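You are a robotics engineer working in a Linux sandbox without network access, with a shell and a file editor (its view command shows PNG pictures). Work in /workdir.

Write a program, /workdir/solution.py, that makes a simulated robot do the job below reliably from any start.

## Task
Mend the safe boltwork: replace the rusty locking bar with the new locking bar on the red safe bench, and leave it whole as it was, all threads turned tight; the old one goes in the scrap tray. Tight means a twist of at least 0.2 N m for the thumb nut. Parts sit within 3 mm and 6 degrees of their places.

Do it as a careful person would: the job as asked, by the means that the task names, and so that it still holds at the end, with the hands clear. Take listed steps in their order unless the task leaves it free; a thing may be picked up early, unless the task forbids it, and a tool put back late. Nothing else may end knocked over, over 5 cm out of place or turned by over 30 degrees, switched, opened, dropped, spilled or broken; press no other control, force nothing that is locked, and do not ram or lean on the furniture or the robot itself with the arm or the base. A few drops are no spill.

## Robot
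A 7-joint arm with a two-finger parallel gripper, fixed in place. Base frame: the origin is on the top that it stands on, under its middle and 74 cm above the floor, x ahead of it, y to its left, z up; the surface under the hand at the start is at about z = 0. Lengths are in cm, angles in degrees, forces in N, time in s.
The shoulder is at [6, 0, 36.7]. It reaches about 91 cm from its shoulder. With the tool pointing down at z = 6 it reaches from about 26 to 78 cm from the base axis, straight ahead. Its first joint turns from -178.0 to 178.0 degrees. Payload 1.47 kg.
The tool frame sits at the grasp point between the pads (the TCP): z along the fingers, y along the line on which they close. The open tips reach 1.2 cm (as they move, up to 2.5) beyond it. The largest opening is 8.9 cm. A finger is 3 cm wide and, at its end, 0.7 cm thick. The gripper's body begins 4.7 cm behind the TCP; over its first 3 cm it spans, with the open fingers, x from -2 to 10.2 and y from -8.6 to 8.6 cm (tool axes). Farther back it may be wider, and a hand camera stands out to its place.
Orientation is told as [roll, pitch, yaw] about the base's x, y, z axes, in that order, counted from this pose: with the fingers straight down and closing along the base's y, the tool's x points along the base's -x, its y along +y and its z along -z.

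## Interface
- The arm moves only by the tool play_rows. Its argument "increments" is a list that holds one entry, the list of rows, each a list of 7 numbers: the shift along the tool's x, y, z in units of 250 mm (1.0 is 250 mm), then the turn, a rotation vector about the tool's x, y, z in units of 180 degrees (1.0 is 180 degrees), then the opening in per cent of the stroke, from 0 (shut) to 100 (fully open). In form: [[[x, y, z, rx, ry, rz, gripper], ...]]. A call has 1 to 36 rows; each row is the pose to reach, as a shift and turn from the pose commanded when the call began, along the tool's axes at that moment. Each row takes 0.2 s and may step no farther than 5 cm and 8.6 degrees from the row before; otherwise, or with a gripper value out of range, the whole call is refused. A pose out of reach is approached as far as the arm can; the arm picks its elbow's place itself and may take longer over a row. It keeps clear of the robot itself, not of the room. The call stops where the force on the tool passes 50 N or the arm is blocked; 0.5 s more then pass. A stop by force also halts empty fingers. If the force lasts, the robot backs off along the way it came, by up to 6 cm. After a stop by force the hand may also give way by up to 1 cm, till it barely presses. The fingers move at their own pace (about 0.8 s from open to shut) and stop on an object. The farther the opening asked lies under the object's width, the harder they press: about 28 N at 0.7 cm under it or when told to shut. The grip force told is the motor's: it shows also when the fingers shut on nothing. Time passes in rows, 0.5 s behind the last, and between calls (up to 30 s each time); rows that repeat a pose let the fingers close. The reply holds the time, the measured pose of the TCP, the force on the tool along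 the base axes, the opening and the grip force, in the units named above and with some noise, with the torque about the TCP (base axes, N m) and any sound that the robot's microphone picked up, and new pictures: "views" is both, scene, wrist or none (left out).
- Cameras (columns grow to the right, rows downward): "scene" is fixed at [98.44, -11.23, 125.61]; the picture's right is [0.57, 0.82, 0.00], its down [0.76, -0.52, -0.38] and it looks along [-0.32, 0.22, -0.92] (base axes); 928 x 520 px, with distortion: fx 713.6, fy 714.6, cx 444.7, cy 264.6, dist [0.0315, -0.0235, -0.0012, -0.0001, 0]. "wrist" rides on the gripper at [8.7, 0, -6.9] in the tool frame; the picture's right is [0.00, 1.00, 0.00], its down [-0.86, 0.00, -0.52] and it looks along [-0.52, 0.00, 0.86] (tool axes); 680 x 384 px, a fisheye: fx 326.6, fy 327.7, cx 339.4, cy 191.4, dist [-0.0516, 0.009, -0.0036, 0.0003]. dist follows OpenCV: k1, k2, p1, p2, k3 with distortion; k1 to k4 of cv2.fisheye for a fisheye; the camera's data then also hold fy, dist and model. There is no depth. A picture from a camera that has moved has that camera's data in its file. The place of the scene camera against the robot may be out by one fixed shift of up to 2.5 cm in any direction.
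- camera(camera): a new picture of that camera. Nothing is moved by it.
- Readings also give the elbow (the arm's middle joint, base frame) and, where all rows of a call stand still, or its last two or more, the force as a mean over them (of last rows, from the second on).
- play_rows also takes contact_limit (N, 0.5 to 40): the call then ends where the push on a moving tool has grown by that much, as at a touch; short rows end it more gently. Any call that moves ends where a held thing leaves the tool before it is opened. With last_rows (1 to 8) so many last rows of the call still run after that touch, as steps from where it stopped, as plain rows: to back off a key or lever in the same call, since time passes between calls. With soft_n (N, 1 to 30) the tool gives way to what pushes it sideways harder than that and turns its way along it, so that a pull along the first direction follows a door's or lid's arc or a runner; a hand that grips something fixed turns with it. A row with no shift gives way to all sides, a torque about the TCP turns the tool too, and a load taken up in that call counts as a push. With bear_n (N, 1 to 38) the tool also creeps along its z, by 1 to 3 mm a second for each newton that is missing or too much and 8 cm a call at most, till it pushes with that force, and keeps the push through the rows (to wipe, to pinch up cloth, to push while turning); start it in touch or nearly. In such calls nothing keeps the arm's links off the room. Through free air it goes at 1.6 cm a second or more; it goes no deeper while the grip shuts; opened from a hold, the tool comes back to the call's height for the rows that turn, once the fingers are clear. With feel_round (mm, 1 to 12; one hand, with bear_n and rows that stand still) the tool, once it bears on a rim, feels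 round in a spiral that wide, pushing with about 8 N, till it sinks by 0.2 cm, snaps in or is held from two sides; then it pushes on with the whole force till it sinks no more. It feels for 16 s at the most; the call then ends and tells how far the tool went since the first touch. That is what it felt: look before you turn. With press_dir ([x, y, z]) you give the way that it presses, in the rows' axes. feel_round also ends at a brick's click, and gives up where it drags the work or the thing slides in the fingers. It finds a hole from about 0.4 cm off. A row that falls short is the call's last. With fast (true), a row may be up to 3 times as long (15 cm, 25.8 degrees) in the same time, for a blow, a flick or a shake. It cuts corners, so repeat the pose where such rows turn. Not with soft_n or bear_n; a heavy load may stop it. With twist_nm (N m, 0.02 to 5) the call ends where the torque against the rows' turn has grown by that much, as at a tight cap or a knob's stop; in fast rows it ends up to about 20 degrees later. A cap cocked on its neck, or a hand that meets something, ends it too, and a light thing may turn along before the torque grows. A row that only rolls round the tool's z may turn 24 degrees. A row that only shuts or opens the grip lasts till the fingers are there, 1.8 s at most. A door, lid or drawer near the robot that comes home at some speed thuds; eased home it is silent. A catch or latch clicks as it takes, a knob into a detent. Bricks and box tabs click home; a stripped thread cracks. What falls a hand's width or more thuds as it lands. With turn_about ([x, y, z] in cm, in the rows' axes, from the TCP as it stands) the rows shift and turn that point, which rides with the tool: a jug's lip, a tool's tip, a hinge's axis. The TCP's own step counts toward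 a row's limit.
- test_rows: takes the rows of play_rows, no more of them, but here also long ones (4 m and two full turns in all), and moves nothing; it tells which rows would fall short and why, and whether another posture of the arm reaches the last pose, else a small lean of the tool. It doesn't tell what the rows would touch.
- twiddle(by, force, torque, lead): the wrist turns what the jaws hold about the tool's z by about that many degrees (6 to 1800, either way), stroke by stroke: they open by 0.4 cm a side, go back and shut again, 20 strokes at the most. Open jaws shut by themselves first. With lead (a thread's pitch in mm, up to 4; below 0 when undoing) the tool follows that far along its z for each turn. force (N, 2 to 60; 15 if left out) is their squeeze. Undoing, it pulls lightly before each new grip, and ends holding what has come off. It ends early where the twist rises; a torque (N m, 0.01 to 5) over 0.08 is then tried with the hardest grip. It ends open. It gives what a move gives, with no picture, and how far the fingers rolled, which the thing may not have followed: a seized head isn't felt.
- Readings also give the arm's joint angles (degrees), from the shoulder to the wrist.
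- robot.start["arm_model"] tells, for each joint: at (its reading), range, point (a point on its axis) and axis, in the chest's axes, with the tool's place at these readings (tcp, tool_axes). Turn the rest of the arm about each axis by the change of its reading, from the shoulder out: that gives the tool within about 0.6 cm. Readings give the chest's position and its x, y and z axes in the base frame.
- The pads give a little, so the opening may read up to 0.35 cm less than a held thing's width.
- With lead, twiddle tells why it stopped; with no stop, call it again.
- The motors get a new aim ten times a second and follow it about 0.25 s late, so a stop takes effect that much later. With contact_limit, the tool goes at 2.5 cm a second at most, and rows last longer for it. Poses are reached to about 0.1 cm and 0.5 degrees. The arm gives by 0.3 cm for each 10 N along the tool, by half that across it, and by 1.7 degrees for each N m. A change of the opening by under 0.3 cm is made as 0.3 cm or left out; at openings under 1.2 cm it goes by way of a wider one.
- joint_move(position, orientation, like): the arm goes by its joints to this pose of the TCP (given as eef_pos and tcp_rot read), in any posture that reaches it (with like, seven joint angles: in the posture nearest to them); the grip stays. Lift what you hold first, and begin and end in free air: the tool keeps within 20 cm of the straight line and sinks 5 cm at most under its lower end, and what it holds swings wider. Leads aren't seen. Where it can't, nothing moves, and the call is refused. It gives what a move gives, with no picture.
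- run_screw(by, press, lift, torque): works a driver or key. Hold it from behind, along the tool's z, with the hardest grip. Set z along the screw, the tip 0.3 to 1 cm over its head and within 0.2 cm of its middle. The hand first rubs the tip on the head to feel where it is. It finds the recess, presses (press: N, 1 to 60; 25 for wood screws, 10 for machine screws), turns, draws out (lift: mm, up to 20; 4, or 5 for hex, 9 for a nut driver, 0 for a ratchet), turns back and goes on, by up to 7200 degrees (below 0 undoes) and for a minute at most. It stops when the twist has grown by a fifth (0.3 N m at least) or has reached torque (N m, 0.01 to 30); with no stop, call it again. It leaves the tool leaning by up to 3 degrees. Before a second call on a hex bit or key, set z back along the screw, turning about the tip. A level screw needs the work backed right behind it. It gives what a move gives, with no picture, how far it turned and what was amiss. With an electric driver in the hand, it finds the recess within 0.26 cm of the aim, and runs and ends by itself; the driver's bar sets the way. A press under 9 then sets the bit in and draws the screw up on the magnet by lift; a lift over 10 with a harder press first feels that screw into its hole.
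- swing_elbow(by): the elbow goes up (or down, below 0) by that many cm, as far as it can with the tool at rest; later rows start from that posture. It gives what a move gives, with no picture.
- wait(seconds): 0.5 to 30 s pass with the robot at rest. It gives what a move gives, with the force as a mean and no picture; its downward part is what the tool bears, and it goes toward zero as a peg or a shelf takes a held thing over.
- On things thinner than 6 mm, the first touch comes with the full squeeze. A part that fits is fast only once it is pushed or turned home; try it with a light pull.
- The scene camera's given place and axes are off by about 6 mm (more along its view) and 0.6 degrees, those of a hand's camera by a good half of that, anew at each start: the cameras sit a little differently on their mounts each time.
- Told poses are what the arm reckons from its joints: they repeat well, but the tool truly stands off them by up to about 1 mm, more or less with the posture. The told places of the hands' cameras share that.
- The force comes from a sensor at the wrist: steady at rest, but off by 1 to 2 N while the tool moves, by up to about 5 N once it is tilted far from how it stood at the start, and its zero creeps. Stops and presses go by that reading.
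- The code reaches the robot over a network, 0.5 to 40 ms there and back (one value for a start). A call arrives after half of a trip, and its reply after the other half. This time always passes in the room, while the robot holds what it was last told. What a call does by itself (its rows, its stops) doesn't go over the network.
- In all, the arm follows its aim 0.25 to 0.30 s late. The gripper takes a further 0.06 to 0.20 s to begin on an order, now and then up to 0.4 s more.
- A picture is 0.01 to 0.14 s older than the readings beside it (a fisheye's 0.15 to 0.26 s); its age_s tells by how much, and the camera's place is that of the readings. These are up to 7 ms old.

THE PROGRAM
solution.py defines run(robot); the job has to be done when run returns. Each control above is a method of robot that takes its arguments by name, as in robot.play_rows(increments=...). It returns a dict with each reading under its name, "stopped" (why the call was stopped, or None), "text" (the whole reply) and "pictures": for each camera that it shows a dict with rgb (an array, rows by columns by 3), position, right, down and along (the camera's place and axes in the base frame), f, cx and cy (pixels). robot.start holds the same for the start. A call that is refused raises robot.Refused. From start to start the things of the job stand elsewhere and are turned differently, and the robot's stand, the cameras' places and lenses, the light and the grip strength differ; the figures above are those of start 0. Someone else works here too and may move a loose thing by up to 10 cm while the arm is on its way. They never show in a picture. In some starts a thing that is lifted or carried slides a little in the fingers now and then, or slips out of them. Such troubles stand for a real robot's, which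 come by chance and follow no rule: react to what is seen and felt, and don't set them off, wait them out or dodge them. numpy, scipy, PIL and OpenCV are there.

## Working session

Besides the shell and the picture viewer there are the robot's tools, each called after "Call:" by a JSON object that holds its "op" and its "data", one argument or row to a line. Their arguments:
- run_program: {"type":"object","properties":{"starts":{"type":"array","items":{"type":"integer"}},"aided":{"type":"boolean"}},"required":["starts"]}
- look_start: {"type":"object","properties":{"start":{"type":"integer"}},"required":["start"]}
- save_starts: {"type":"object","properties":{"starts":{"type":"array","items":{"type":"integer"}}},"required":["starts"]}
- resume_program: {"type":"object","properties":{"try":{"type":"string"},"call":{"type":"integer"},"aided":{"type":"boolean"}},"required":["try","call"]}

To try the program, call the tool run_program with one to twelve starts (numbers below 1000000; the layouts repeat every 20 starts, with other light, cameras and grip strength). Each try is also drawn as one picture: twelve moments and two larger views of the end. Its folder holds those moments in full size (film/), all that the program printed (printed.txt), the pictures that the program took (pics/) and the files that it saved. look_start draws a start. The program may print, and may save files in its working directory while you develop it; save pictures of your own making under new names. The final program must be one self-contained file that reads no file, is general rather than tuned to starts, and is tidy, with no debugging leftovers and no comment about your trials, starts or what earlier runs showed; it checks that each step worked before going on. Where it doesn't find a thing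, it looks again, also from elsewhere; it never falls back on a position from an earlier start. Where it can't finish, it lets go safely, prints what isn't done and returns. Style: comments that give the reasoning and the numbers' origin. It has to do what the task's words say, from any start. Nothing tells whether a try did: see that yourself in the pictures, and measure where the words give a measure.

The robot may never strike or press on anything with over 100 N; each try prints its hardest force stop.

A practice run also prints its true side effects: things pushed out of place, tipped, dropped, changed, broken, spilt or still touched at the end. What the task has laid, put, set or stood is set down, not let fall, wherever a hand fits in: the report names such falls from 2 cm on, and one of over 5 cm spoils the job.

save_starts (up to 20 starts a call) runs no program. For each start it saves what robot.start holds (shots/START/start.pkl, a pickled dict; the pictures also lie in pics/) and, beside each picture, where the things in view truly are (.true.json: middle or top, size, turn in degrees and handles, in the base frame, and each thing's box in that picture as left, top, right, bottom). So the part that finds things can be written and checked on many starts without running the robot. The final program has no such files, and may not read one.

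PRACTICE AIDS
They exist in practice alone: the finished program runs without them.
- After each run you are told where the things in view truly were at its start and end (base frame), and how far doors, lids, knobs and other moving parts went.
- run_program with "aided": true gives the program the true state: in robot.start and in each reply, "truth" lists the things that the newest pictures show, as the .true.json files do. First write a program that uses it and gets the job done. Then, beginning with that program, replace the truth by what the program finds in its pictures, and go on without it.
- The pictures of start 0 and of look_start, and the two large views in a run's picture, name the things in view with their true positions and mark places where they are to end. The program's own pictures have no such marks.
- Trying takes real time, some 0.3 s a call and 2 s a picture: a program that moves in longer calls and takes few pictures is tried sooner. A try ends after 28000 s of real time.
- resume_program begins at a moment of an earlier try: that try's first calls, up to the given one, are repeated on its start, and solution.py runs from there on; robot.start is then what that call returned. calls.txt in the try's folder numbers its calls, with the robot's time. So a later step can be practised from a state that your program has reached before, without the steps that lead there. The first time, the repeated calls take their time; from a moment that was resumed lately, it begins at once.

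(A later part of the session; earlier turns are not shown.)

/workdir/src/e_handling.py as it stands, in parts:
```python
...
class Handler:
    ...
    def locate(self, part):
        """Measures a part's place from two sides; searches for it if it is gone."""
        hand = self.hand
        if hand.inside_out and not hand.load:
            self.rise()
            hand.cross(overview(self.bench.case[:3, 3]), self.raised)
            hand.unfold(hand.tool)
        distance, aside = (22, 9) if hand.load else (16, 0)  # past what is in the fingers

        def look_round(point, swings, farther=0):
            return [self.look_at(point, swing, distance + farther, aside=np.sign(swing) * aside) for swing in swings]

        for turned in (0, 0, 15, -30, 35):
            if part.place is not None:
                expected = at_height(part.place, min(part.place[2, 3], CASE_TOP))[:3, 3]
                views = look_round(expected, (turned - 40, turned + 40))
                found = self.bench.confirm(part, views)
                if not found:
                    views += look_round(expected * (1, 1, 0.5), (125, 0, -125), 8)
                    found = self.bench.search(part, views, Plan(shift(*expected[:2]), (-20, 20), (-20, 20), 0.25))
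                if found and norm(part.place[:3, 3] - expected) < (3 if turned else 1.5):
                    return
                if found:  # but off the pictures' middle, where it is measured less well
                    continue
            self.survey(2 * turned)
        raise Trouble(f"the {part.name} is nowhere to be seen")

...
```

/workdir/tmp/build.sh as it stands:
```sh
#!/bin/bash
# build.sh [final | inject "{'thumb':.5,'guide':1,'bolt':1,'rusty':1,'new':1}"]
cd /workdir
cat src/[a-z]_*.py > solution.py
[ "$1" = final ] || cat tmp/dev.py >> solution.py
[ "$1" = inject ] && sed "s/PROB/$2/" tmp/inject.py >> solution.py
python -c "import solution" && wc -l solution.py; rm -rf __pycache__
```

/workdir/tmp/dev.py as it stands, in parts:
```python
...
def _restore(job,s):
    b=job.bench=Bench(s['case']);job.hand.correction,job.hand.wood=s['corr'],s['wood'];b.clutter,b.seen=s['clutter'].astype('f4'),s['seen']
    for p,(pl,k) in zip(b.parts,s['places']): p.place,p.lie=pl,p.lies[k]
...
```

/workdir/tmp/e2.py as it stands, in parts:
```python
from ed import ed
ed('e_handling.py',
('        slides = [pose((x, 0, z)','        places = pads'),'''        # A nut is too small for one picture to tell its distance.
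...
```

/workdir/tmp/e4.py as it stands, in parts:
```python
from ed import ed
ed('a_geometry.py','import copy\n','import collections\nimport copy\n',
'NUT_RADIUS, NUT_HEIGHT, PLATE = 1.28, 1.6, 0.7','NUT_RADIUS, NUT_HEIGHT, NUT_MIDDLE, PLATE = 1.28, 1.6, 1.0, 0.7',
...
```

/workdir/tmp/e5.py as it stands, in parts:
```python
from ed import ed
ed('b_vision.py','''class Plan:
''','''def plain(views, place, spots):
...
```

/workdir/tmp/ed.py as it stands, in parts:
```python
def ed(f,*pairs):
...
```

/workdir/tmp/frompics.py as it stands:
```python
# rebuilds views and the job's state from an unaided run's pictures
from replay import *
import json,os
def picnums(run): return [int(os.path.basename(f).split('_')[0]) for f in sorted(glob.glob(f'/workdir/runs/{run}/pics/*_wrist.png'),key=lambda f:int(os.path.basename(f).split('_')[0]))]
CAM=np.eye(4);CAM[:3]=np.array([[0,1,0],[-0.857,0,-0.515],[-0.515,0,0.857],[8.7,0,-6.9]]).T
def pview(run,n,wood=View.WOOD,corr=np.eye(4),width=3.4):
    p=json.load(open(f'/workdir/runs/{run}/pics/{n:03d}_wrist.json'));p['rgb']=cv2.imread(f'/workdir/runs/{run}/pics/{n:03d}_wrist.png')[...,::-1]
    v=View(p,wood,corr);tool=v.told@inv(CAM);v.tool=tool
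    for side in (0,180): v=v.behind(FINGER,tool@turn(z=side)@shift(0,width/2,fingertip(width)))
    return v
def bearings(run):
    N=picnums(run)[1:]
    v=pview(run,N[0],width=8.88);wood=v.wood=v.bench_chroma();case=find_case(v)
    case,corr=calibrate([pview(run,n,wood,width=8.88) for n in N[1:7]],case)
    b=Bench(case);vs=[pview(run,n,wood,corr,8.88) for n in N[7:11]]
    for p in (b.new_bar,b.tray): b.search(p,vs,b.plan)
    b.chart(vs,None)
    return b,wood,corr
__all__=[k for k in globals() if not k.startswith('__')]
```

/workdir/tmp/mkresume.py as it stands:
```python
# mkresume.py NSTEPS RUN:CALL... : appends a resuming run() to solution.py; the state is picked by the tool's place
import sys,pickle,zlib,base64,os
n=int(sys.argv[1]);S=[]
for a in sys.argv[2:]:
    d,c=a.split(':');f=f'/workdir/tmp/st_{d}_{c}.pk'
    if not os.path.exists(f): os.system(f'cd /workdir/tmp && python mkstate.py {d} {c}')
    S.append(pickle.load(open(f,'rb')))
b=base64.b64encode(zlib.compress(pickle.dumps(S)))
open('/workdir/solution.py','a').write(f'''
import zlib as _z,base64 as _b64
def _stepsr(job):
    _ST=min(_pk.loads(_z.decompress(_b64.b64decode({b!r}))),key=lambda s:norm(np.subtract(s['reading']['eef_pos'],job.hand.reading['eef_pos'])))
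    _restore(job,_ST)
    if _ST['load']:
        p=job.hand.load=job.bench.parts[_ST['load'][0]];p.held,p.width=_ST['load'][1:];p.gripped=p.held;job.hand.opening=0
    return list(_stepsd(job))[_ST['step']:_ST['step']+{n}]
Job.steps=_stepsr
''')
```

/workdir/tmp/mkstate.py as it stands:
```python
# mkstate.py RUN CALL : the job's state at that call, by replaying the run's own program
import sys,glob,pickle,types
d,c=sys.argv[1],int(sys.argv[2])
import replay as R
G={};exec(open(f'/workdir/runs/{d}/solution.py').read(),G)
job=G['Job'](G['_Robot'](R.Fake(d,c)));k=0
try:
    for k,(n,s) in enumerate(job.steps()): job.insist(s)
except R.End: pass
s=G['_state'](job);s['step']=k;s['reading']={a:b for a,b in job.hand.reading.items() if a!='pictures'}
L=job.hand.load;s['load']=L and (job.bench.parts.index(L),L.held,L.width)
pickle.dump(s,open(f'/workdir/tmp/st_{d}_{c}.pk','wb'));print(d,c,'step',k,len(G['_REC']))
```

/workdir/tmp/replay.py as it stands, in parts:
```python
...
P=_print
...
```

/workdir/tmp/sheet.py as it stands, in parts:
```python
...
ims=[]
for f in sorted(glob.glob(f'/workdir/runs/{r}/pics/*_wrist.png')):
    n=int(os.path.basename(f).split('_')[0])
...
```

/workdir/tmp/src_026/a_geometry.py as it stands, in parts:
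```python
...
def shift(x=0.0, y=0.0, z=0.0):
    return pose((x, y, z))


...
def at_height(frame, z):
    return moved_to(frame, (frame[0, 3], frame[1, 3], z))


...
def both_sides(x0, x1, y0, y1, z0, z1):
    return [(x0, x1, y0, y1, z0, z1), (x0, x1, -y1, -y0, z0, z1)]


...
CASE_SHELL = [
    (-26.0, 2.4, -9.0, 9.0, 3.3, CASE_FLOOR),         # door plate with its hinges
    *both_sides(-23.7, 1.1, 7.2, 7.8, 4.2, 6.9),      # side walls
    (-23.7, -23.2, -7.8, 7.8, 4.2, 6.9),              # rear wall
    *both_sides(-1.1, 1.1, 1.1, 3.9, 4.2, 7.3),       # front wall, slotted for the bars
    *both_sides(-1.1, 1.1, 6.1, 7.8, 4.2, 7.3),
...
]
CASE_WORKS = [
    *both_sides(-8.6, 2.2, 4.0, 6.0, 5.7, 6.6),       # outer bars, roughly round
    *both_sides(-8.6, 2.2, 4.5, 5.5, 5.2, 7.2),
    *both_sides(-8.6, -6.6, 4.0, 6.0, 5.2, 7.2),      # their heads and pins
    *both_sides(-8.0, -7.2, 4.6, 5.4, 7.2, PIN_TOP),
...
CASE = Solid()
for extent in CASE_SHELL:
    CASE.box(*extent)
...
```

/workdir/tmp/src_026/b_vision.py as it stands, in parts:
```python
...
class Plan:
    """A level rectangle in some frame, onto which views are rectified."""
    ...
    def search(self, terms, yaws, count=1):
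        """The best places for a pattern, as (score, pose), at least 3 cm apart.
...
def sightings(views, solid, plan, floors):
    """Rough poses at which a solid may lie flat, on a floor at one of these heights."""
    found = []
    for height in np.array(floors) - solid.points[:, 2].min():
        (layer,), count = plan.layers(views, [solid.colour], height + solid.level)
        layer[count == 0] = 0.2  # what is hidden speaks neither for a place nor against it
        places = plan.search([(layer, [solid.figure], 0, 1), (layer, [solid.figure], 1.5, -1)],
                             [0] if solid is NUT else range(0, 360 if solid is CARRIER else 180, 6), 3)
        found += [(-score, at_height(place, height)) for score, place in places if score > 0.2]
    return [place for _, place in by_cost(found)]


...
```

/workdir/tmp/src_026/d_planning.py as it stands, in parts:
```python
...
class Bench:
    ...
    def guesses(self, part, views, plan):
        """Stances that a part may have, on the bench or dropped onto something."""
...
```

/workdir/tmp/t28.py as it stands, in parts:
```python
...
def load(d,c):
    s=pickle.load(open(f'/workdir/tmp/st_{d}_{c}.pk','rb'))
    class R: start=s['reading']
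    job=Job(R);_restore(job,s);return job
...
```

View /workdir/tmp/m.png

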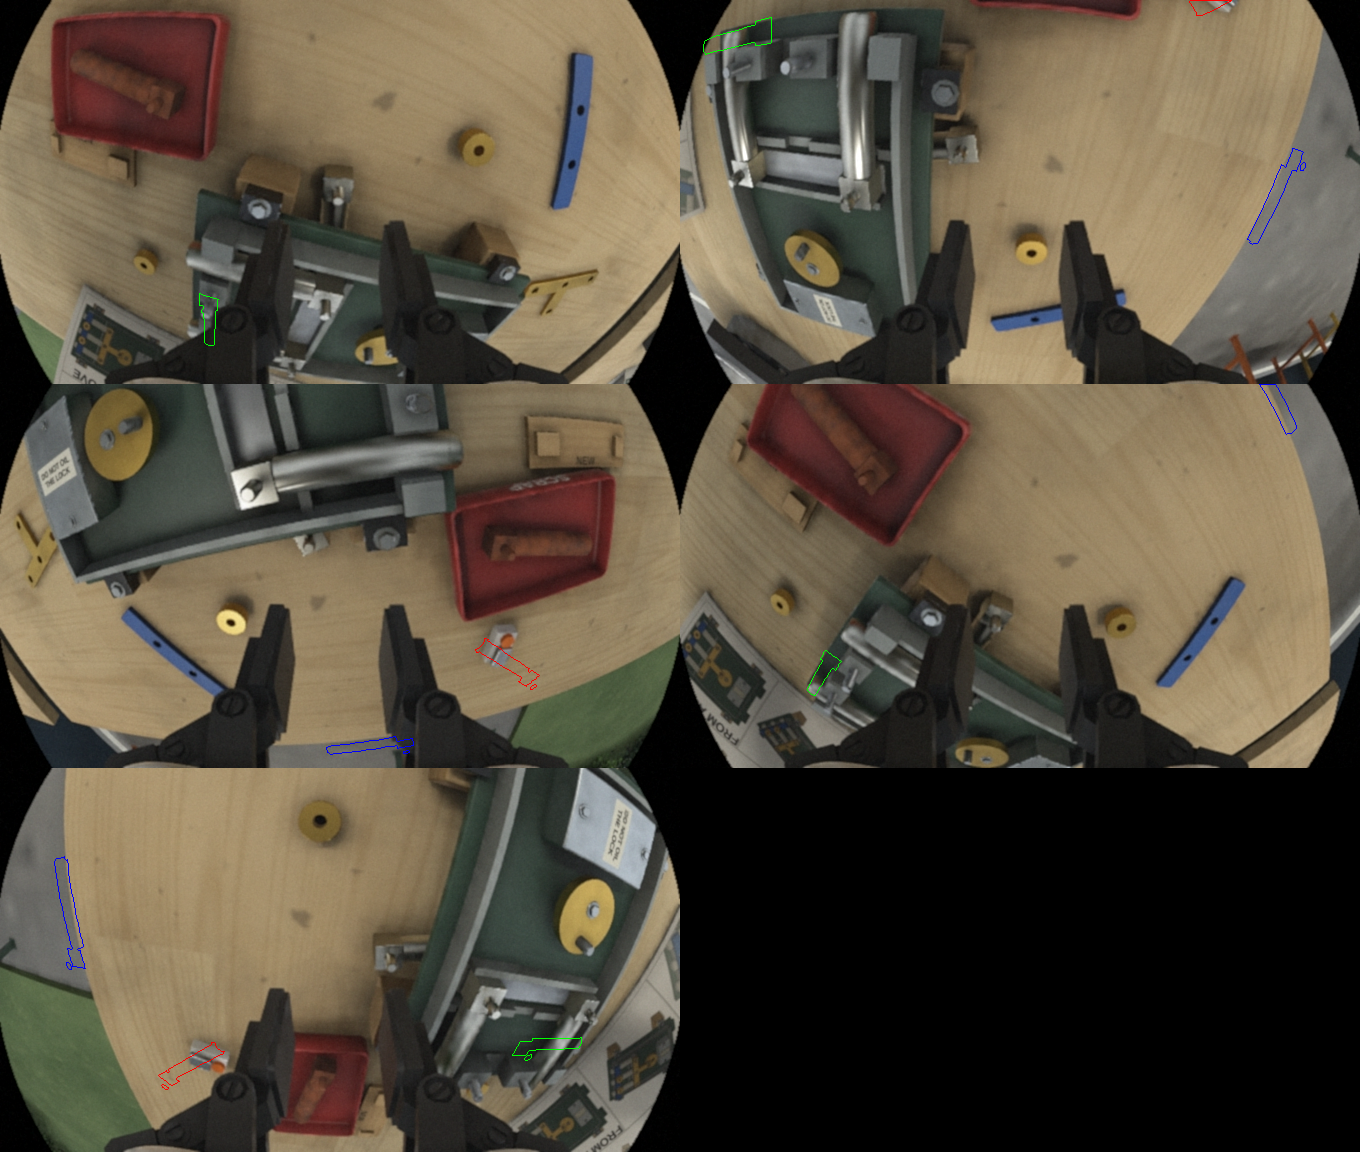

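```bash
cd /workdir/tmp && cat > e1.py <<'E'
from ed import ed
ed('a_geometry.py',
'''CASE_WORKS = [
    *both_sides(-8.6, 2.2, 4.0, 6.0, 5.7, 6.6),       # outer bars, roughly round
    *both_sides(-8.6, 2.2, 4.5, 5.5, 5.2, 7.2),
    *both_sides''','''OUTER_BARS = both_sides(-8.6, 2.2, 4.0, 6.0, 5.7, 6.6) + both_sides(-8.6, 2.2, 4.5, 5.5, 5.2, 7.2)  # roughly round
CASE_WORKS = [
    *OUTER_BARS,
    *both_sides''',
'for extent in CASE_SHELL:','for extent in CASE_SHELL + OUTER_BARS:')
ed('b_vision.py','for score, place in places if score > 0.2]','for score, place in places if score > 0.15]')
ed('e_handling.py',
'''                    found = self.bench.search(part, views, Plan(shift(*expected[:2]), (-20, 20), (-20, 20), 0.25))
''','''                    # What is mostly under the door plate shows too little to stand out in the wider search.
                    areas = [(shift(*expected[:2]), (-20, 20), (-20, 20)), (self.bench.case, (-32, 8), (-16, 16))]
                    found = any(self.bench.search(part, views, Plan(*area, 0.25)) for area in areas)
''')
E
python e1.py && cat > t33.py <<'E'
from frompics import *
_S['echo']=True
run='034_start118'
s=pickle.load(open('s118.pk','rb'))
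class J: pass
for nums in [(221,223,225,228,231),(242,245,247,249,252),(263,266,268,270,273),(284,287,289,291,294)]:
    j=J();j.hand=J();_restore(j,s);b=j.bench;wood,corr=s['wood'],s['corr']
    vs=[pview(run,n,wood,corr) for n in nums]
    plan=Plan(b.case,(-32,8),(-16,16),0.25)
    P([_cf(b,g) for g in b.guesses(b.new_bar,vs,plan)])
    b.search(b.new_bar,vs,plan)
    # parts that are not near the case: nothing should be found for them
    for p in (b.rusty_bar,b.tray):
        old=p.place;p.place=None if p is b.tray else at_height(old,-50)
        b.search(p,vs,plan);p.place=old
E
time python t33.py
```

```text
[array([ -8. ,  -6.2,   1. , 108. ,   0. ]), array([ -7. ,  -9.2,   1. , 108. ,   0. ]), array([-3.5, 15.8,  3.4,  0. ,  0. ]), array([  2.8,  14.5,   3.4, 162. ,   0. ]), array([  2.4,  14. ,   5.3, 172. ,   0.7]), array([-7.3, 14.6,  6.5, -0.8, 13.4])]
[0 0]  seek new locking bar True 1.03(1.01)/0 0.66(0.66)/2 0.66(0.66)/1 [ -7.7  -6.1   1.  103.7   0. ]  3.0
[0 0]  seek rusty locking bar False 0.57(0.57)/1 0.53(0.55)/2 0.47(0.49)/0 4.2
[0 0]  seek scrap tray True 0.81(0.79)/0 [  8.7 -17.3   0.   96.9   0. ]  0.3
[array([ -7.5,  -6.2,   1. , 102. ,   0. ]), array([ -7. ,  -9.2,   1. , 108. ,   0. ]), array([-3.2, 15.8,  3.4,  0. ,  0. ]), array([  3.3,  14.3,   3.4, 156. ,   0. ]), array([-1.1, 14.6,  5.6,  1.1, 13.1]), array([-3.7, 14.6,  5.7,  2.5, 12.7])]
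[0 0]  seek new locking bar True 1.07(1.05)/0 0.70(0.70)/2 0.70(0.70)/1 [ -7.6  -6.1   1.  103.2   0. ]  3.2
[0 0]  seek rusty locking bar False 0.59(0.59)/2 0.53(0.53)/1 0.31(0.59)/0 4.2
[0 0]  seek scrap tray True 0.82(0.80)/0 [  8.6 -17.3   0.   96.9   0. ]  0.3
[array([ -8. ,  -6.2,   1. , 108. ,   0. ]), array([ -7. ,  -9.2,   1. , 108. ,   0. ]), array([  1. ,  14.8,   3.4, 162. ,   0. ]), array([-27. ,  15. ,   8.2,  84. ,   0. ]), array([-10. ,  11.2,   9. , -65.2,  24.4]), array([   4.1,   10.6,    6.7, -122. ,   20.2])]
[0 0]  seek new locking bar True 1.05(1.03)/0 0.70(0.70)/2 0.69(0.69)/1 [ -7.8  -6.1   1.  105.1   0. ]  2.9
[0 0]  seek rusty locking bar False 0.62(0.62)/2 0.60(0.60)/1 0.43(0.49)/0 4.0
[0 0]  seek scrap tray True 0.88(0.86)/0 [  8.6 -17.3   0.   96.5   0. ]  0.3
[array([ -8. ,  -6.2,   1. , 108. ,   0. ]), array([ -7. ,  -9.2,   1. , 108. ,   0. ]), array([-13.5,   9.8,   9.5,  54. ,   0. ]), array([-11.2,   5.8,   9.5, 168. ,   0. ]), array([  2.1,  14.4,   4.9, 177.4,   6.8]), array([ 4.2,  5.2, 11.6, 83.1,  3.4])]
[0 0]  seek new locking bar True 1.07(1.05)/0 0.73(0.73)/2 0.73(0.73)/1 [ -7.6  -6.1   1.  103.4   0. ]  2.8
[0 0]  seek rusty locking bar False 0.55(0.58)/2 0.55(0.58)/1 0.35(0.58)/0 3.9
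[0 0]  seek scrap tray True 0.87(0.85)/0 [  8.6 -17.3   0.   96.3   0. ]  0.3
real	0m41.500s
user	0m41.450s
sys	0m0.176s
```

```bash
cd /workdir && python - <<'E'
import pickle
s=pickle.load(open('tmp/s118.pk','rb'));s.update(step=6,reading={'eef_pos':[0,0,0]},load=None)
pickle.dump(s,open('tmp/st_034_start118_215.pk','wb'))
E
tmp/build.sh && python tmp/mkresume.py 1 034_start118:215 && python -c "import solution"; rm -rf __pycache__
```

```text
1979 solution.py
```

Call:
{"op": "resume_program", "data": {
  "try": "034_start118",
  "call": 215
}}

```text
start 118: the program ran to its end; ended at 981 s after 62 calls; force stops 0; side effects: none; picture: runs/035_start118/film.png
truly, at the start (base frame, cm): locking bar middle [12.9, -62.4, 6.9], turned -45.0 degrees; locking bar middle [5.0, -67.2, 1.7], turned 59.0 degrees; locking bar middle [20.0, -55.3, 6.9], turned -45.0 degrees; bolt carrier middle [11.5, -53.9, 7.6], turned -45.0 degrees; guide strap middle [18.7, -61.1, 7.6], turned -45.0 degrees; thumb nut middle [16.9, -62.9, 8.8], turned -45.0 degrees; thumb nut middle [20.4, -59.3, 8.8], turned -45.0 degrees; rusty locking bar middle [16.4, -58.8, 6.9], turned -45.0 degrees; scrap tray top [16.7, -78.8, 0.4], turned 141.0 degrees; leaflet middle [42.3, -41.8, 13.3], turned -58.0 degrees
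truly, at the end (base frame, cm): locking bar middle [12.9, -62.4, 6.9], turned -45.0 degrees; locking bar middle [16.4, -58.9, 6.9], turned -45.0 degrees; locking bar middle [20.0, -55.3, 6.9], turned -45.0 degrees; bolt carrier middle [-11.1, -36.7, 0.4], turned -115.0 degrees; guide strap middle [-13.2, -59.1, 0.4], turned -18.0 degrees; thumb nut middle [28.2, -64.2, 0.8], turned -2.0 degrees; thumb nut middle [-3.6, -62.3, 0.8], turned -76.0 degrees; rusty locking bar middle [16.8, -78.9, 2.1], turned -54.0 degrees; scrap tray top [16.7, -78.8, 0.4], turned 141.0 degrees; scrap tray middle [16.7, -78.8, 1.2], turned 141.0 degrees; leaflet middle [42.3, -41.8, 13.3], turned -58.0 degrees; motor block middle [7.1, -84.9, 1.1], turned -59.0 degrees
[61] The boltwork is mended.
```

```bash
cd /workdir && cut -c1-200 runs/035_start118/log.txt; tmp/build.sh final; cp solution.py tmp/final_036.py; diff tmp/final_033.py solution.py; awk 'length>120' solution.py | wc -l
```

```text
[4 847]  see new locking bar False 0.41(0.39)/0 0.11(0.11)/1 0.10(0.10)/2 0.3
[11 861]  seek new locking bar False 0.44(0.44)/1 0.43(0.43)/2 0.40(0.38)/0 3.0
[11 861]  seek new locking bar True 1.01(0.99)/0 0.66(0.66)/1 0.65(0.65)/2 [ -7.7  -6.1   1.  103.9   0. ]  3.1
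[15 876]  see new locking bar True 1.15(1.13)/0 0.67(0.97)/2 0.67(0.97)/1 [ -7.6  -6.1   1.  103.5   0. ]  0.3
[15 876]  DRAG new locking bar [ -6.2 -11.7   3.6 -90.   10. ] 0 1.4 [-0.3 -3.   0. ] 1.9
[23 899]  pressed [ -6.6 -15.    3.6 -90.3 169.7] [0.2, 1.5, 7.4]
[25 903] ## Trying again: the fingers couldn't get round the new locking bar.
[30 911]  see new locking bar True 1.21(1.19)/0 0.86(0.86)/2 0.86(0.86)/1 [ -8.1  -9.2   1.  103.7   0. ]  0.3
[30 911]  grip new locking bar 2.0 [-2.6 -0.   2.1] lean 10 [0.27 3.4 ] 0.6
[35 922]  check new locking bar 0.94 0.16
[37 926]  way out [-7.24 -1.96  0.5 ]
[47 950]  held new locking bar  [0. 0. 0.] turn -0.0 
[49 956]  lower new locking bar 0.11 [-2.9 -0.   6.2  0.   0. ]
[61 979]  pinch (7.45, 90) True
[61 979] ## The boltwork is mended.
1899 solution.py
229a230
> OUTER_BARS = both_sides(-8.6, 2.2, 4.0, 6.0, 5.7, 6.6) + both_sides(-8.6, 2.2, 4.5, 5.5, 5.2, 7.2)  # roughly round
231,232c232
<     *both_sides(-8.6, 2.2, 4.0, 6.0, 5.7, 6.6),       # outer bars, roughly round
<     *both_sides(-8.6, 2.2, 4.5, 5.5, 5.2, 7.2),
---
>     *OUTER_BARS,
249c249
< for extent in CASE_SHELL:
---
> for extent in CASE_SHELL + OUTER_BARS:
596c596
<         found += [(-score, at_height(place, height)) for score, place in places if score > 0.2]
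---
>         found += [(-score, at_height(place, height)) for score, place in places if score > 0.15]
1484c1484,1486
<                     found = self.bench.search(part, views, Plan(shift(*expected[:2]), (-20, 20), (-20, 20), 0.25))
---
>                     # What is mostly under the door plate shows too little to stand out in the wider search.
>                     areas = [(shift(*expected[:2]), (-20, 20), (-20, 20)), (self.bench.case, (-32, 8), (-16, 16))]
>                     found = any(self.bench.search(part, views, Plan(*area, 0.25)) for area in areas)
0
```

View /workdir/runs/035_start118/film.png

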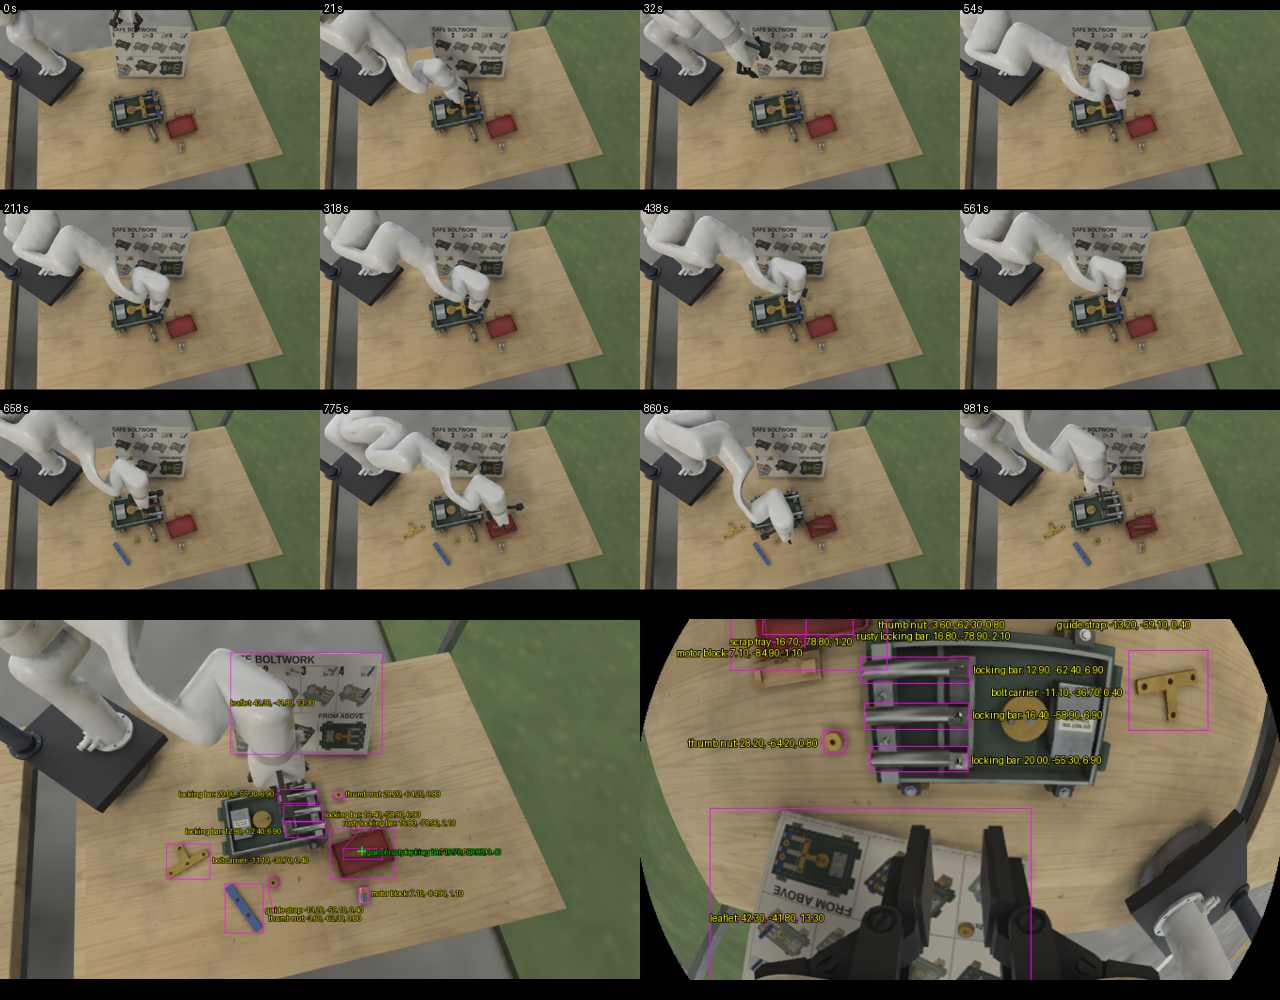

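```bash
cd /workdir; cmp solution.py tmp/final_036.py
```

```text
(no output)
```

Call:
{"op": "run_program", "data": {
  "starts": [128,129,130,131,132,133,134,135,136,137]
}}

```text
start 128: the program ran to its end; ended at 1477 s after 393 calls; force stops 0; side effects: none; picture: runs/036_start128/film.png
truly, at the start (base frame, cm): locking bar middle [34.1, 41.2, 6.9], turned 45.0 degrees; locking bar middle [46.6, 42.7, 1.7], turned 71.0 degrees; locking bar middle [27.0, 48.2, 6.9], turned 45.0 degrees; bolt carrier middle [25.6, 39.8, 7.6], turned 45.0 degrees; guide strap middle [32.8, 47.0, 7.6], turned 45.0 degrees; thumb nut middle [34.6, 45.2, 8.8], turned 45.0 degrees; thumb nut middle [31.0, 48.7, 8.8], turned 45.0 degrees; rusty locking bar middle [30.5, 44.7, 6.9], turned 45.0 degrees; scrap tray top [38.1, 60.3, 0.4], turned -101.0 degrees
truly, at the end (base frame, cm): locking bar middle [34.1, 41.2, 6.9], turned 45.0 degrees; locking bar middle [30.5, 44.7, 6.9], turned 45.0 degrees; locking bar middle [27.0, 48.2, 6.9], turned 45.0 degrees; bolt carrier middle [25.6, 39.8, 7.6], turned 45.0 degrees; guide strap middle [32.8, 47.0, 7.6], turned 45.0 degrees; thumb nut middle [34.6, 45.2, 8.8], turned -163.0 degrees; thumb nut middle [31.0, 48.7, 8.8], turned -149.0 degrees; rusty locking bar middle [38.2, 60.4, 2.1], turned 65.0 degrees; scrap tray top [38.1, 60.3, 0.4], turned -101.0 degrees; scrap tray middle [38.1, 60.3, 1.2], turned -101.0 degrees; leaflet middle [12.8, 76.2, 13.3], turned 47.0 degrees; motor block middle [56.6, 35.4, 1.1], turned 31.0 degrees
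A thumb nut is tight with 0.34 N m.
A thumb nut is tight with 0.41 N m.
The boltwork is mended.

start 129: the program ran to its end; ended at 1309 s after 375 calls; force stops 0; side effects: none; picture: runs/036_start129/film.png
truly, at the start (base frame, cm): locking bar middle [53.2, 15.0, 6.9], turned 0.0 degrees; locking bar middle [51.8, 33.9, 1.7], turned 151.0 degrees; locking bar middle [53.2, 25.0, 6.9], turned 0.0 degrees; bolt carrier middle [46.3, 20.0, 7.6], turned 0.0 degrees; guide strap middle [56.4, 20.0, 7.6], turned 0.0 degrees; thumb nut middle [56.4, 17.5, 8.8], turned 0.0 degrees; thumb nut middle [56.4, 22.5, 8.8], turned 0.0 degrees; rusty locking bar middle [53.2, 20.0, 6.9], turned 0.0 degrees; scrap tray top [72.7, 23.4, 0.4], turned -160.0 degrees; motor block middle [65.0, -5.0, 1.1], turned -14.0 degrees
truly, at the end (base frame, cm): locking bar middle [53.2, 15.0, 6.9], turned 0.0 degrees; locking bar middle [53.2, 20.0, 6.9], turned 0.0 degrees; locking bar middle [53.2, 25.0, 6.9], turned 0.0 degrees; bolt carrier middle [46.3, 20.0, 7.6], turned 0.0 degrees; guide strap middle [56.4, 20.0, 7.6], turned 0.0 degrees; thumb nut middle [56.4, 17.5, 8.8], turned -2.0 degrees; thumb nut middle [56.4, 22.5, 8.8], turned 172.0 degrees; rusty locking bar middle [72.2, 24.6, 2.1], turned 20.0 degrees; scrap tray top [72.7, 23.4, 0.4], turned -160.0 degrees; scrap tray middle [72.7, 23.4, 1.2], turned -160.0 degrees; motor block middle [65.0, -5.0, 1.1], turned -14.0 degrees; leaflet middle [46.7, 52.4, 13.3], turned 3.0 degrees
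A thumb nut is tight with 0.44 N m.
A thumb nut is tight with 0.36 N m.
The boltwork is mended.

start 130: the program ran to its end; ended at 1503 s after 462 calls; force stops 0; side effects: none; picture: runs/036_start130/film.png
truly, at the start (base frame, cm): locking bar middle [58.8, 16.4, 6.9], turned 45.0 degrees; locking bar middle [74.2, 29.2, 2.2], turned 180.0 degrees; locking bar middle [51.8, 23.5, 6.9], turned 45.0 degrees; bolt carrier middle [50.4, 15.0, 7.6], turned 45.0 degrees; guide strap middle [57.5, 22.2, 7.6], turned 45.0 degrees; thumb nut middle [59.3, 20.5, 8.8], turned 45.0 degrees; thumb nut middle [55.8, 24.0, 8.8], turned 45.0 degrees; rusty locking bar middle [55.3, 20.0, 6.9], turned 45.0 degrees; scrap tray top [59.8, 37.0, 0.4], turned 108.0 degrees
truly, at the end (base frame, cm): locking bar middle [58.8, 16.4, 6.9], turned 45.0 degrees; locking bar middle [55.3, 19.9, 6.9], turned 45.0 degrees; locking bar middle [51.8, 23.5, 6.9], turned 45.0 degrees; bolt carrier middle [50.4, 15.1, 7.6], turned 45.0 degrees; guide strap middle [57.6, 22.3, 7.6], turned 45.0 degrees; thumb nut middle [59.3, 20.5, 8.8], turned -149.0 degrees; thumb nut middle [55.8, 24.0, 8.8], turned -162.0 degrees; rusty locking bar middle [59.9, 37.0, 2.1], turned 93.0 degrees; scrap tray top [59.8, 37.0, 0.4], turned 108.0 degrees; scrap tray middle [59.8, 37.0, 1.2], turned 108.0 degrees; leaflet middle [34.3, 48.0, 13.3], turned 41.0 degrees; motor block middle [81.3, 10.6, 1.1], turned 31.0 degrees
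A thumb nut is tight with 0.34 N m.
Trying again: the thumb nut is no longer where it was.
Trying again: the hand was stopped short of its aim.
Trying again: the hand was stopped short of its aim.
A thumb nut is tight with 0.39 N m.
The boltwork is mended.

start 131: the program ran to its end; ended at 1348 s after 382 calls; force stops 0; side effects: none; picture: runs/036_start131/film.png
truly, at the start (base frame, cm): locking bar middle [62.4, 12.9, 6.9], turned 45.0 degrees; locking bar middle [78.4, 14.6, 1.7], turned -157.0 degrees; locking bar middle [55.3, 20.0, 6.9], turned 45.0 degrees; bolt carrier middle [53.9, 11.5, 7.6], turned 45.0 degrees; guide strap middle [61.1, 18.7, 7.6], turned 45.0 degrees; thumb nut middle [62.9, 16.9, 8.8], turned 45.0 degrees; thumb nut middle [59.3, 20.5, 8.8], turned 45.0 degrees; rusty locking bar middle [58.8, 16.4, 6.9], turned 45.0 degrees; scrap tray top [62.2, 31.7, 0.4], turned -177.0 degrees; leaflet middle [31.6, 38.0, 13.3], turned 52.0 degrees; scrap tray middle [62.2, 31.7, 1.2], turned -177.0 degrees
truly, at the end (base frame, cm): locking bar middle [62.4, 12.9, 6.9], turned 45.0 degrees; locking bar middle [58.8, 16.5, 6.9], turned 46.0 degrees; locking bar middle [55.3, 20.0, 6.9], turned 45.0 degrees; bolt carrier middle [54.0, 11.5, 7.6], turned 45.0 degrees; guide strap middle [61.2, 18.7, 7.6], turned 45.0 degrees; thumb nut middle [62.9, 16.9, 8.8], turned 28.0 degrees; thumb nut middle [59.3, 20.5, 8.8], turned 36.0 degrees; rusty locking bar middle [62.3, 31.7, 2.1], turned 19.0 degrees; scrap tray top [62.2, 31.7, 0.4], turned -177.0 degrees; scrap tray middle [62.2, 31.7, 1.2], turned -177.0 degrees; leaflet middle [31.6, 38.0, 13.3], turned 52.0 degrees; motor block middle [84.8, 7.1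, 1.1], turned 31.0 degrees
A thumb nut is tight with 0.40 N m.
A thumb nut is tight with 0.36 N m.
The boltwork is mended.

start 132: the program ran to its end; ended at 1391 s after 408 calls; force stops 0; side effects: none; picture: runs/036_start132/film.png
truly, at the start (base frame, cm): locking bar middle [25.0, 53.2, 6.9], turned 90.0 degrees; locking bar middle [34.3, 76.7, 1.7], turned 76.0 degrees; locking bar middle [15.0, 53.2, 6.9], turned 90.0 degrees; bolt carrier middle [20.0, 46.3, 7.6], turned 90.0 degrees; guide strap middle [20.0, 56.4, 7.6], turned 90.0 degrees; thumb nut middle [22.5, 56.4, 8.8], turned 90.0 degrees; thumb nut middle [17.5, 56.4, 8.8], turned 90.0 degrees; rusty locking bar middle [20.0, 53.2, 6.9], turned 90.0 degrees; scrap tray top [9.4, 69.2, 0.4], turned -21.0 degrees
truly, at the end (base frame, cm): locking bar middle [25.0, 53.2, 6.9], turned 90.0 degrees; locking bar middle [19.9, 53.2, 6.9], turned 90.0 degrees; locking bar middle [15.0, 53.2, 6.9], turned 90.0 degrees; bolt carrier middle [20.0, 46.3, 7.6], turned 90.0 degrees; guide strap middle [19.9, 56.4, 7.6], turned 90.0 degrees; thumb nut middle [22.5, 56.4, 8.8], turned -105.0 degrees; thumb nut middle [17.5, 56.4, 8.8], turned 83.0 degrees; rusty locking bar middle [9.4, 69.2, 2.1], turned 144.0 degrees; scrap tray top [9.4, 69.2, 0.4], turned -21.0 degrees; scrap tray middle [9.4, 69.2, 1.2], turned -21.0 degrees; leaflet middle [-13.7, 65.5, 13.3], turned 94.0 degrees
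A thumb nut is tight with 0.37 N m.
A thumb nut is tight with 0.45 N m.
The boltwork is mended.

start 133: the program ran to its end; ended at 1369 s after 422 calls; force stops 0; side effects: none; picture: runs/036_start133/film.png
truly, at the start (base frame, cm): locking bar middle [58.8, 16.4, 6.9], turned 45.0 degrees; locking bar middle [65.4, 9.2, 1.7], turned -3.0 degrees; locking bar middle [51.8, 23.5, 6.9], turned 45.0 degrees; bolt carrier middle [50.4, 15.0, 7.6], turned 45.0 degrees; guide strap middle [57.5, 22.2, 7.6], turned 45.0 degrees; thumb nut middle [59.3, 20.5, 8.8], turned 45.0 degrees; thumb nut middle [55.8, 24.0, 8.8], turned 45.0 degrees; rusty locking bar middle [55.3, 20.0, 6.9], turned 45.0 degrees; scrap tray top [62.0, 35.0, 0.4], turned -19.0 degrees; leaflet middle [37.6, 48.4, 13.3], turned 38.0 degrees
truly, at the end (base frame, cm): locking bar middle [58.8, 16.4, 6.9], turned 45.0 degrees; locking bar middle [55.3, 20.0, 6.9], turned 45.0 degrees; locking bar middle [51.8, 23.5, 6.9], turned 45.0 degrees; bolt carrier middle [50.4, 15.1, 7.6], turned 45.0 degrees; guide strap middle [57.6, 22.2, 7.6], turned 45.0 degrees; thumb nut middle [59.3, 20.5, 8.8], turned -167.0 degrees; thumb nut middle [55.8, 24.0, 8.8], turned -160.0 degrees; rusty locking bar middle [62.0, 35.0, 2.1], turned -3.0 degrees; scrap tray top [62.0, 35.0, 0.4], turned -19.0 degrees; scrap tray middle [62.0, 35.0, 1.2], turned -19.0 degrees; leaflet middle [37.6, 48.4, 13.3], turned 38.0 degrees; motor block middle [81.3, 10.6, 1.1], turned 31.0 degrees
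A thumb nut is tight with 0.39 N m.
A thumb nut is tight with 0.49 N m.
The boltwork is mended.

start 134: the program ran to its end; ended at 1346 s after 396 calls; force stops 0; side effects: none; picture: runs/036_start134/film.png
truly, at the start (base frame, cm): locking bar middle [34.1, 41.2, 6.9], turned 45.0 degrees; locking bar middle [44.9, 37.1, 1.7], turned -161.0 degrees; locking bar middle [27.0, 48.2, 6.9], turned 45.0 degrees; bolt carrier middle [25.6, 39.8, 7.6], turned 45.0 degrees; guide strap middle [32.8, 47.0, 7.6], turned 45.0 degrees; thumb nut middle [34.6, 45.2, 8.8], turned 45.0 degrees; thumb nut middle [31.0, 48.7, 8.8], turned 45.0 degrees; rusty locking bar middle [30.5, 44.7, 6.9], turned 45.0 degrees; scrap tray top [38.2, 59.7, 0.4], turned 6.0 degrees; leaflet middle [2.1, 65.4, 13.3], turned 50.0 degrees
truly, at the end (base frame, cm): locking bar middle [34.1, 41.2, 6.9], turned 45.0 degrees; locking bar middle [30.5, 44.7, 6.9], turned 45.0 degrees; locking bar middle [27.0, 48.2, 6.9], turned 45.0 degrees; bolt carrier middle [25.7, 39.9, 7.6], turned 45.0 degrees; guide strap middle [32.8, 47.0, 7.6], turned 45.0 degrees; thumb nut middle [34.6, 45.2, 8.8], turned -166.0 degrees; thumb nut middle [31.0, 48.7, 8.8], turned 35.0 degrees; rusty locking bar middle [38.2, 59.7, 2.1], turned 21.0 degrees; scrap tray top [38.2, 59.7, 0.4], turned 6.0 degrees; scrap tray middle [38.2, 59.7, 1.2], turned 6.0 degrees; motor block middle [56.6, 35.4, 1.1], turned 31.0 degrees; leaflet middle [2.1, 65.4, 13.3], turned 50.0 degrees
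A thumb nut is tight with 0.38 N m.
A thumb nut is tight with 0.41 N m.
The boltwork is mended.

start 135: the program ran to its end; ended at 1309 s after 408 calls; force stops 0; side effects: none; picture: runs/036_start135/film.png
truly, at the start (base frame, cm): locking bar middle [30.0, 53.2, 6.9], turned 90.0 degrees; locking bar middle [32.9, 64.9, 1.7], turned 24.0 degrees; locking bar middle [20.0, 53.2, 6.9], turned 90.0 degrees; bolt carrier middle [25.0, 46.3, 7.6], turned 90.0 degrees; guide strap middle [25.0, 56.4, 7.6], turned 90.0 degrees; thumb nut middle [27.5, 56.4, 8.8], turned 90.0 degrees; thumb nut middle [22.5, 56.4, 8.8], turned 90.0 degrees; rusty locking bar middle [25.0, 53.2, 6.9], turned 90.0 degrees; scrap tray top [17.2, 69.0, 0.4], turned 119.0 degrees; leaflet middle [-2.8, 47.0, 13.3], turned 89.0 degrees
truly, at the end (base frame, cm): locking bar middle [30.0, 53.2, 6.9], turned 90.0 degrees; locking bar middle [25.0, 53.2, 6.9], turned 90.0 degrees; locking bar middle [20.0, 53.2, 6.9], turned 90.0 degrees; bolt carrier middle [25.0, 46.3, 7.6], turned 90.0 degrees; guide strap middle [25.0, 56.4, 7.6], turned 90.0 degrees; thumb nut middle [27.5, 56.4, 8.8], turned -107.0 degrees; thumb nut middle [22.5, 56.4, 8.8], turned -114.0 degrees; rusty locking bar middle [17.2, 69.0, 2.1], turned 105.0 degrees; scrap tray top [17.2, 69.0, 0.4], turned 119.0 degrees; scrap tray middle [17.2, 69.0, 1.2], turned 119.0 degrees; leaflet middle [-2.8, 47.0, 13.3], turned 89.0 degrees; motor block middle [50.0, 65.0, 1.1], turned 76.0 degrees
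A thumb nut is tight with 0.35 N m.
A thumb nut is tight with 0.39 N m.
The boltwork is mended.

start 136: the program ran to its end; ended at 395 s after 119 calls; force stops 0; side effects: none; picture: runs/036_start136/film.png
truly, at the start (base frame, cm): locking bar middle [62.4, 12.9, 6.9], turned 45.0 degrees; locking bar middle [80.0, 21.3, 1.9], turned -94.0 degrees; locking bar middle [55.3, 20.0, 6.9], turned 45.0 degrees; bolt carrier middle [53.9, 11.5, 7.6], turned 45.0 degrees; guide strap middle [61.1, 18.7, 7.6], turned 45.0 degrees; thumb nut middle [62.9, 16.9, 8.8], turned 45.0 degrees; thumb nut middle [59.3, 20.5, 8.8], turned 45.0 degrees; rusty locking bar middle [58.8, 16.4, 6.9], turned 45.0 degrees; scrap tray top [63.7, 29.7, 0.4], turned 73.0 degrees
truly, at the end (base frame, cm): locking bar middle [62.4, 12.9, 6.9], turned 45.0 degrees; locking bar middle [80.0, 21.3, 1.9], turned -94.0 degrees; locking bar middle [55.3, 20.0, 6.9], turned 45.0 degrees; bolt carrier middle [53.9, 11.5, 7.6], turned 45.0 degrees; guide strap middle [61.1, 18.7, 7.6], turned 45.0 degrees; thumb nut middle [68.5, 2.9, 0.8], turned 25.0 degrees; thumb nut middle [59.3, 20.5, 8.8], turned 44.0 degrees; rusty locking bar middle [58.8, 16.4, 6.9], turned 45.0 degrees; scrap tray top [63.7, 29.7, 0.4], turned 73.0 degrees; scrap tray middle [63.7, 29.7, 1.2], turned 73.0 degrees; leaflet middle [35.2, 39.2, 13.3], turned 51.0 degrees; motor block middle [84.8, 7.1, 1.1], turned 31.0 degrees
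Trying again: the thumb nut has left the fingers.
Trying again: the hand was stopped short of its aim.
Trying again: the hand was stopped short of its aim.
Trying again: the hand was stopped short of its aim.
Trying again: the hand was stopped short of its aim.
Trying again: the guide strap has left the fingers.
Trying again: the hand was stopped short of its aim.
Trying again: the hand was stopped short of its aim.
Stopped because the hand was stopped short of its aim. Not done: taking the guide strap off; taking the bolt carrier off; laying the rusty bar in the scrap tray; fitting the new bar; refitting the bolt carrier; refitting the guide strap; tightening thumb nut 1; tightening thumb nut 2; checking that the rusty bar is still in the tray.

start 137: the program ran to its end; ended at 1426 s after 398 calls; force stops 0; side effects: none; picture: runs/036_start137/film.png
truly, at the start (base frame, cm): locking bar middle [27.0, -41.1, 6.9], turned -45.0 degrees; locking bar middle [40.8, -52.0, 1.5], turned -82.0 degrees; locking bar middle [34.1, -34.1, 6.9], turned -45.0 degrees; bolt carrier middle [25.6, -32.7, 7.6], turned -45.0 degrees; guide strap middle [32.8, -39.9, 7.6], turned -45.0 degrees; thumb nut middle [31.1, -41.6, 8.8], turned -45.0 degrees; thumb nut middle [34.6, -38.1, 8.8], turned -45.0 degrees; rusty locking bar middle [30.6, -37.6, 6.9], turned -45.0 degrees; scrap tray top [47.9, -42.2, 0.4], turned 107.0 degrees; motor block middle [21.2, -63.6, 1.1], turned -59.0 degrees
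truly, at the end (base frame, cm): locking bar middle [27.0, -41.2, 6.9], turned -45.0 degrees; locking bar middle [30.6, -37.7, 6.9], turned -45.0 degrees; locking bar middle [34.1, -34.1, 6.9], turned -45.0 degrees; bolt carrier middle [25.7, -32.8, 7.6], turned -45.0 degrees; guide strap middle [32.8, -39.9, 7.6], turned -45.0 degrees; thumb nut middle [31.1, -41.6, 8.8], turned -30.0 degrees; thumb nut middle [34.6, -38.1, 8.8], turned 141.0 degrees; rusty locking bar middle [48.0, -42.3, 2.1], turned -57.0 degrees; scrap tray top [47.9, -42.2, 0.4], turned 107.0 degrees; scrap tray middle [47.9, -42.2, 1.2], turned 107.0 degrees; leaflet middle [50.1, -12.7, 13.3], turned -46.0 degrees; motor block middle [21.2, -63.6, 1.1], turned -59.0 degrees
A thumb nut is tight with 0.36 N m.
A thumb nut is tight with 0.39 N m.
The boltwork is mended.
```

```bash
cd /workdir && sed -n '30,125p' runs/036_start136/calls.txt | awk '{printf "%s:%s:%s ", $1,$2,$4}'; echo; ls runs/036_start136/pics | grep png | sed 's/_wrist.png//' | tr '\n' ' '; cat tmp/sheet.py; python tmp/sheet.py 036_start136 30 100 4 0.6
```

```text
30:53.5:play_rows 31:54.5:swing_elbow 32:54.5:camera 33:56.8:play_rows 34:58.9:play_rows 35:61.3:play_rows 36:62.4:play_rows 37:135.8:twiddle 38:135.8:camera 39:137.0:play_rows 40:211.8:twiddle 41:211.8:camera 42:213.0:play_rows 43:257.6:twiddle 44:259.5:play_rows 45:261.6:play_rows 46:262.6:swing_elbow 47:265.1:play_rows 48:270.1:play_rows 49:271.4:play_rows 50:272.6:play_rows 51:273.7:play_rows 52:273.7:camera 53:274.9:play_rows 54:276.7:play_rows 55:281.2:play_rows 56:283.4:play_rows 57:283.4:camera 58:286.7:play_rows 59:286.8:camera 60:290.7:play_rows 61:290.7:camera 62:294.1:play_rows 63:294.1:camera 64:297.4:play_rows 65:297.4:camera 66:300.8:play_rows 67:300.8:camera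 68:304.5:play_rows 69:304.5:camera 70:309.0:play_rows 71:309.1:camera 72:313.6:play_rows 73:313.6:camera 74:319.2:play_rows 75:319.2:camera 76:322.6:play_rows 77:322.6:camera 78:326.2:play_rows 79:326.2:camera 80:329.5:play_rows 81:329.6:camera 82:331.2:play_rows 83:335.2:play_rows 84:336.5:play_rows 85:337.7:play_rows 86:337.7:camera 87:340.1:play_rows 88:341.6:play_rows 89:343.1:play_rows 90:344.5:play_rows 91:345.9:play_rows 92:347.5:play_rows 93:349.1:play_rows 94:350.6:play_rows 95:352.6:play_rows 96:356.4:play_rows 97:356.4:camera 98:358.7:play_rows 99:358.7:camera 100:361.3:play_rows 101:361.3:camera 102:363.7:play_rows 103:363.7:camera 104:371.8:play_rows 105:371.8:camera 106:375.2:play_rows 107:375.2:camera 108:377.1:play_rows 109:381.0:play_rows 110:382.4:play_rows 111:383.5:play_rows 112:383.5:camera 113:385.9:play_rows 114:387.4:play_rows 115:388.9:play_rows 116:390.2:play_rows 117:391.1:play_rows 118:392.7:play_rows 119:394.8:play_rows 
000_scene.png 000 002_scene.png 004 007 009 013 016 019 023 026 028 030 033 036 039 048 052 065 070 073 075 077 079 081 084 086 088 090 093 095 097 102 114 117 119 121 123 125 131 import sys,glob,os,cv2,numpy as np
# sheet.py RUN A B [cols] [scale]
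r,a,b=sys.argv[1],int(sys.argv[2]),int(sys.argv[3]);cols=int(sys.argv[4]) if len(sys.argv)>4 else 6;s=float(sys.argv[5]) if len(sys.argv)>5 else .5
ims=[]
for f in sorted(glob.glob(f'/workdir/runs/{r}/pics/*_wrist.png')):
    n=int(os.path.basename(f).split('_')[0])
    if a<=n<=b: ims.append(cv2.putText(cv2.resize(cv2.imread(f)[:,80:600],None,fx=s,fy=s,interpolation=cv2.INTER_AREA),str(n),(3,16),0,.55,(0,255,255),2))
while len(ims)%cols: ims.append(ims[0]*0)
cv2.imwrite('/workdir/tmp/m.png',np.vstack([np.hstack(ims[i:i+cols]) for i in range(0,len(ims),cols)]))
```

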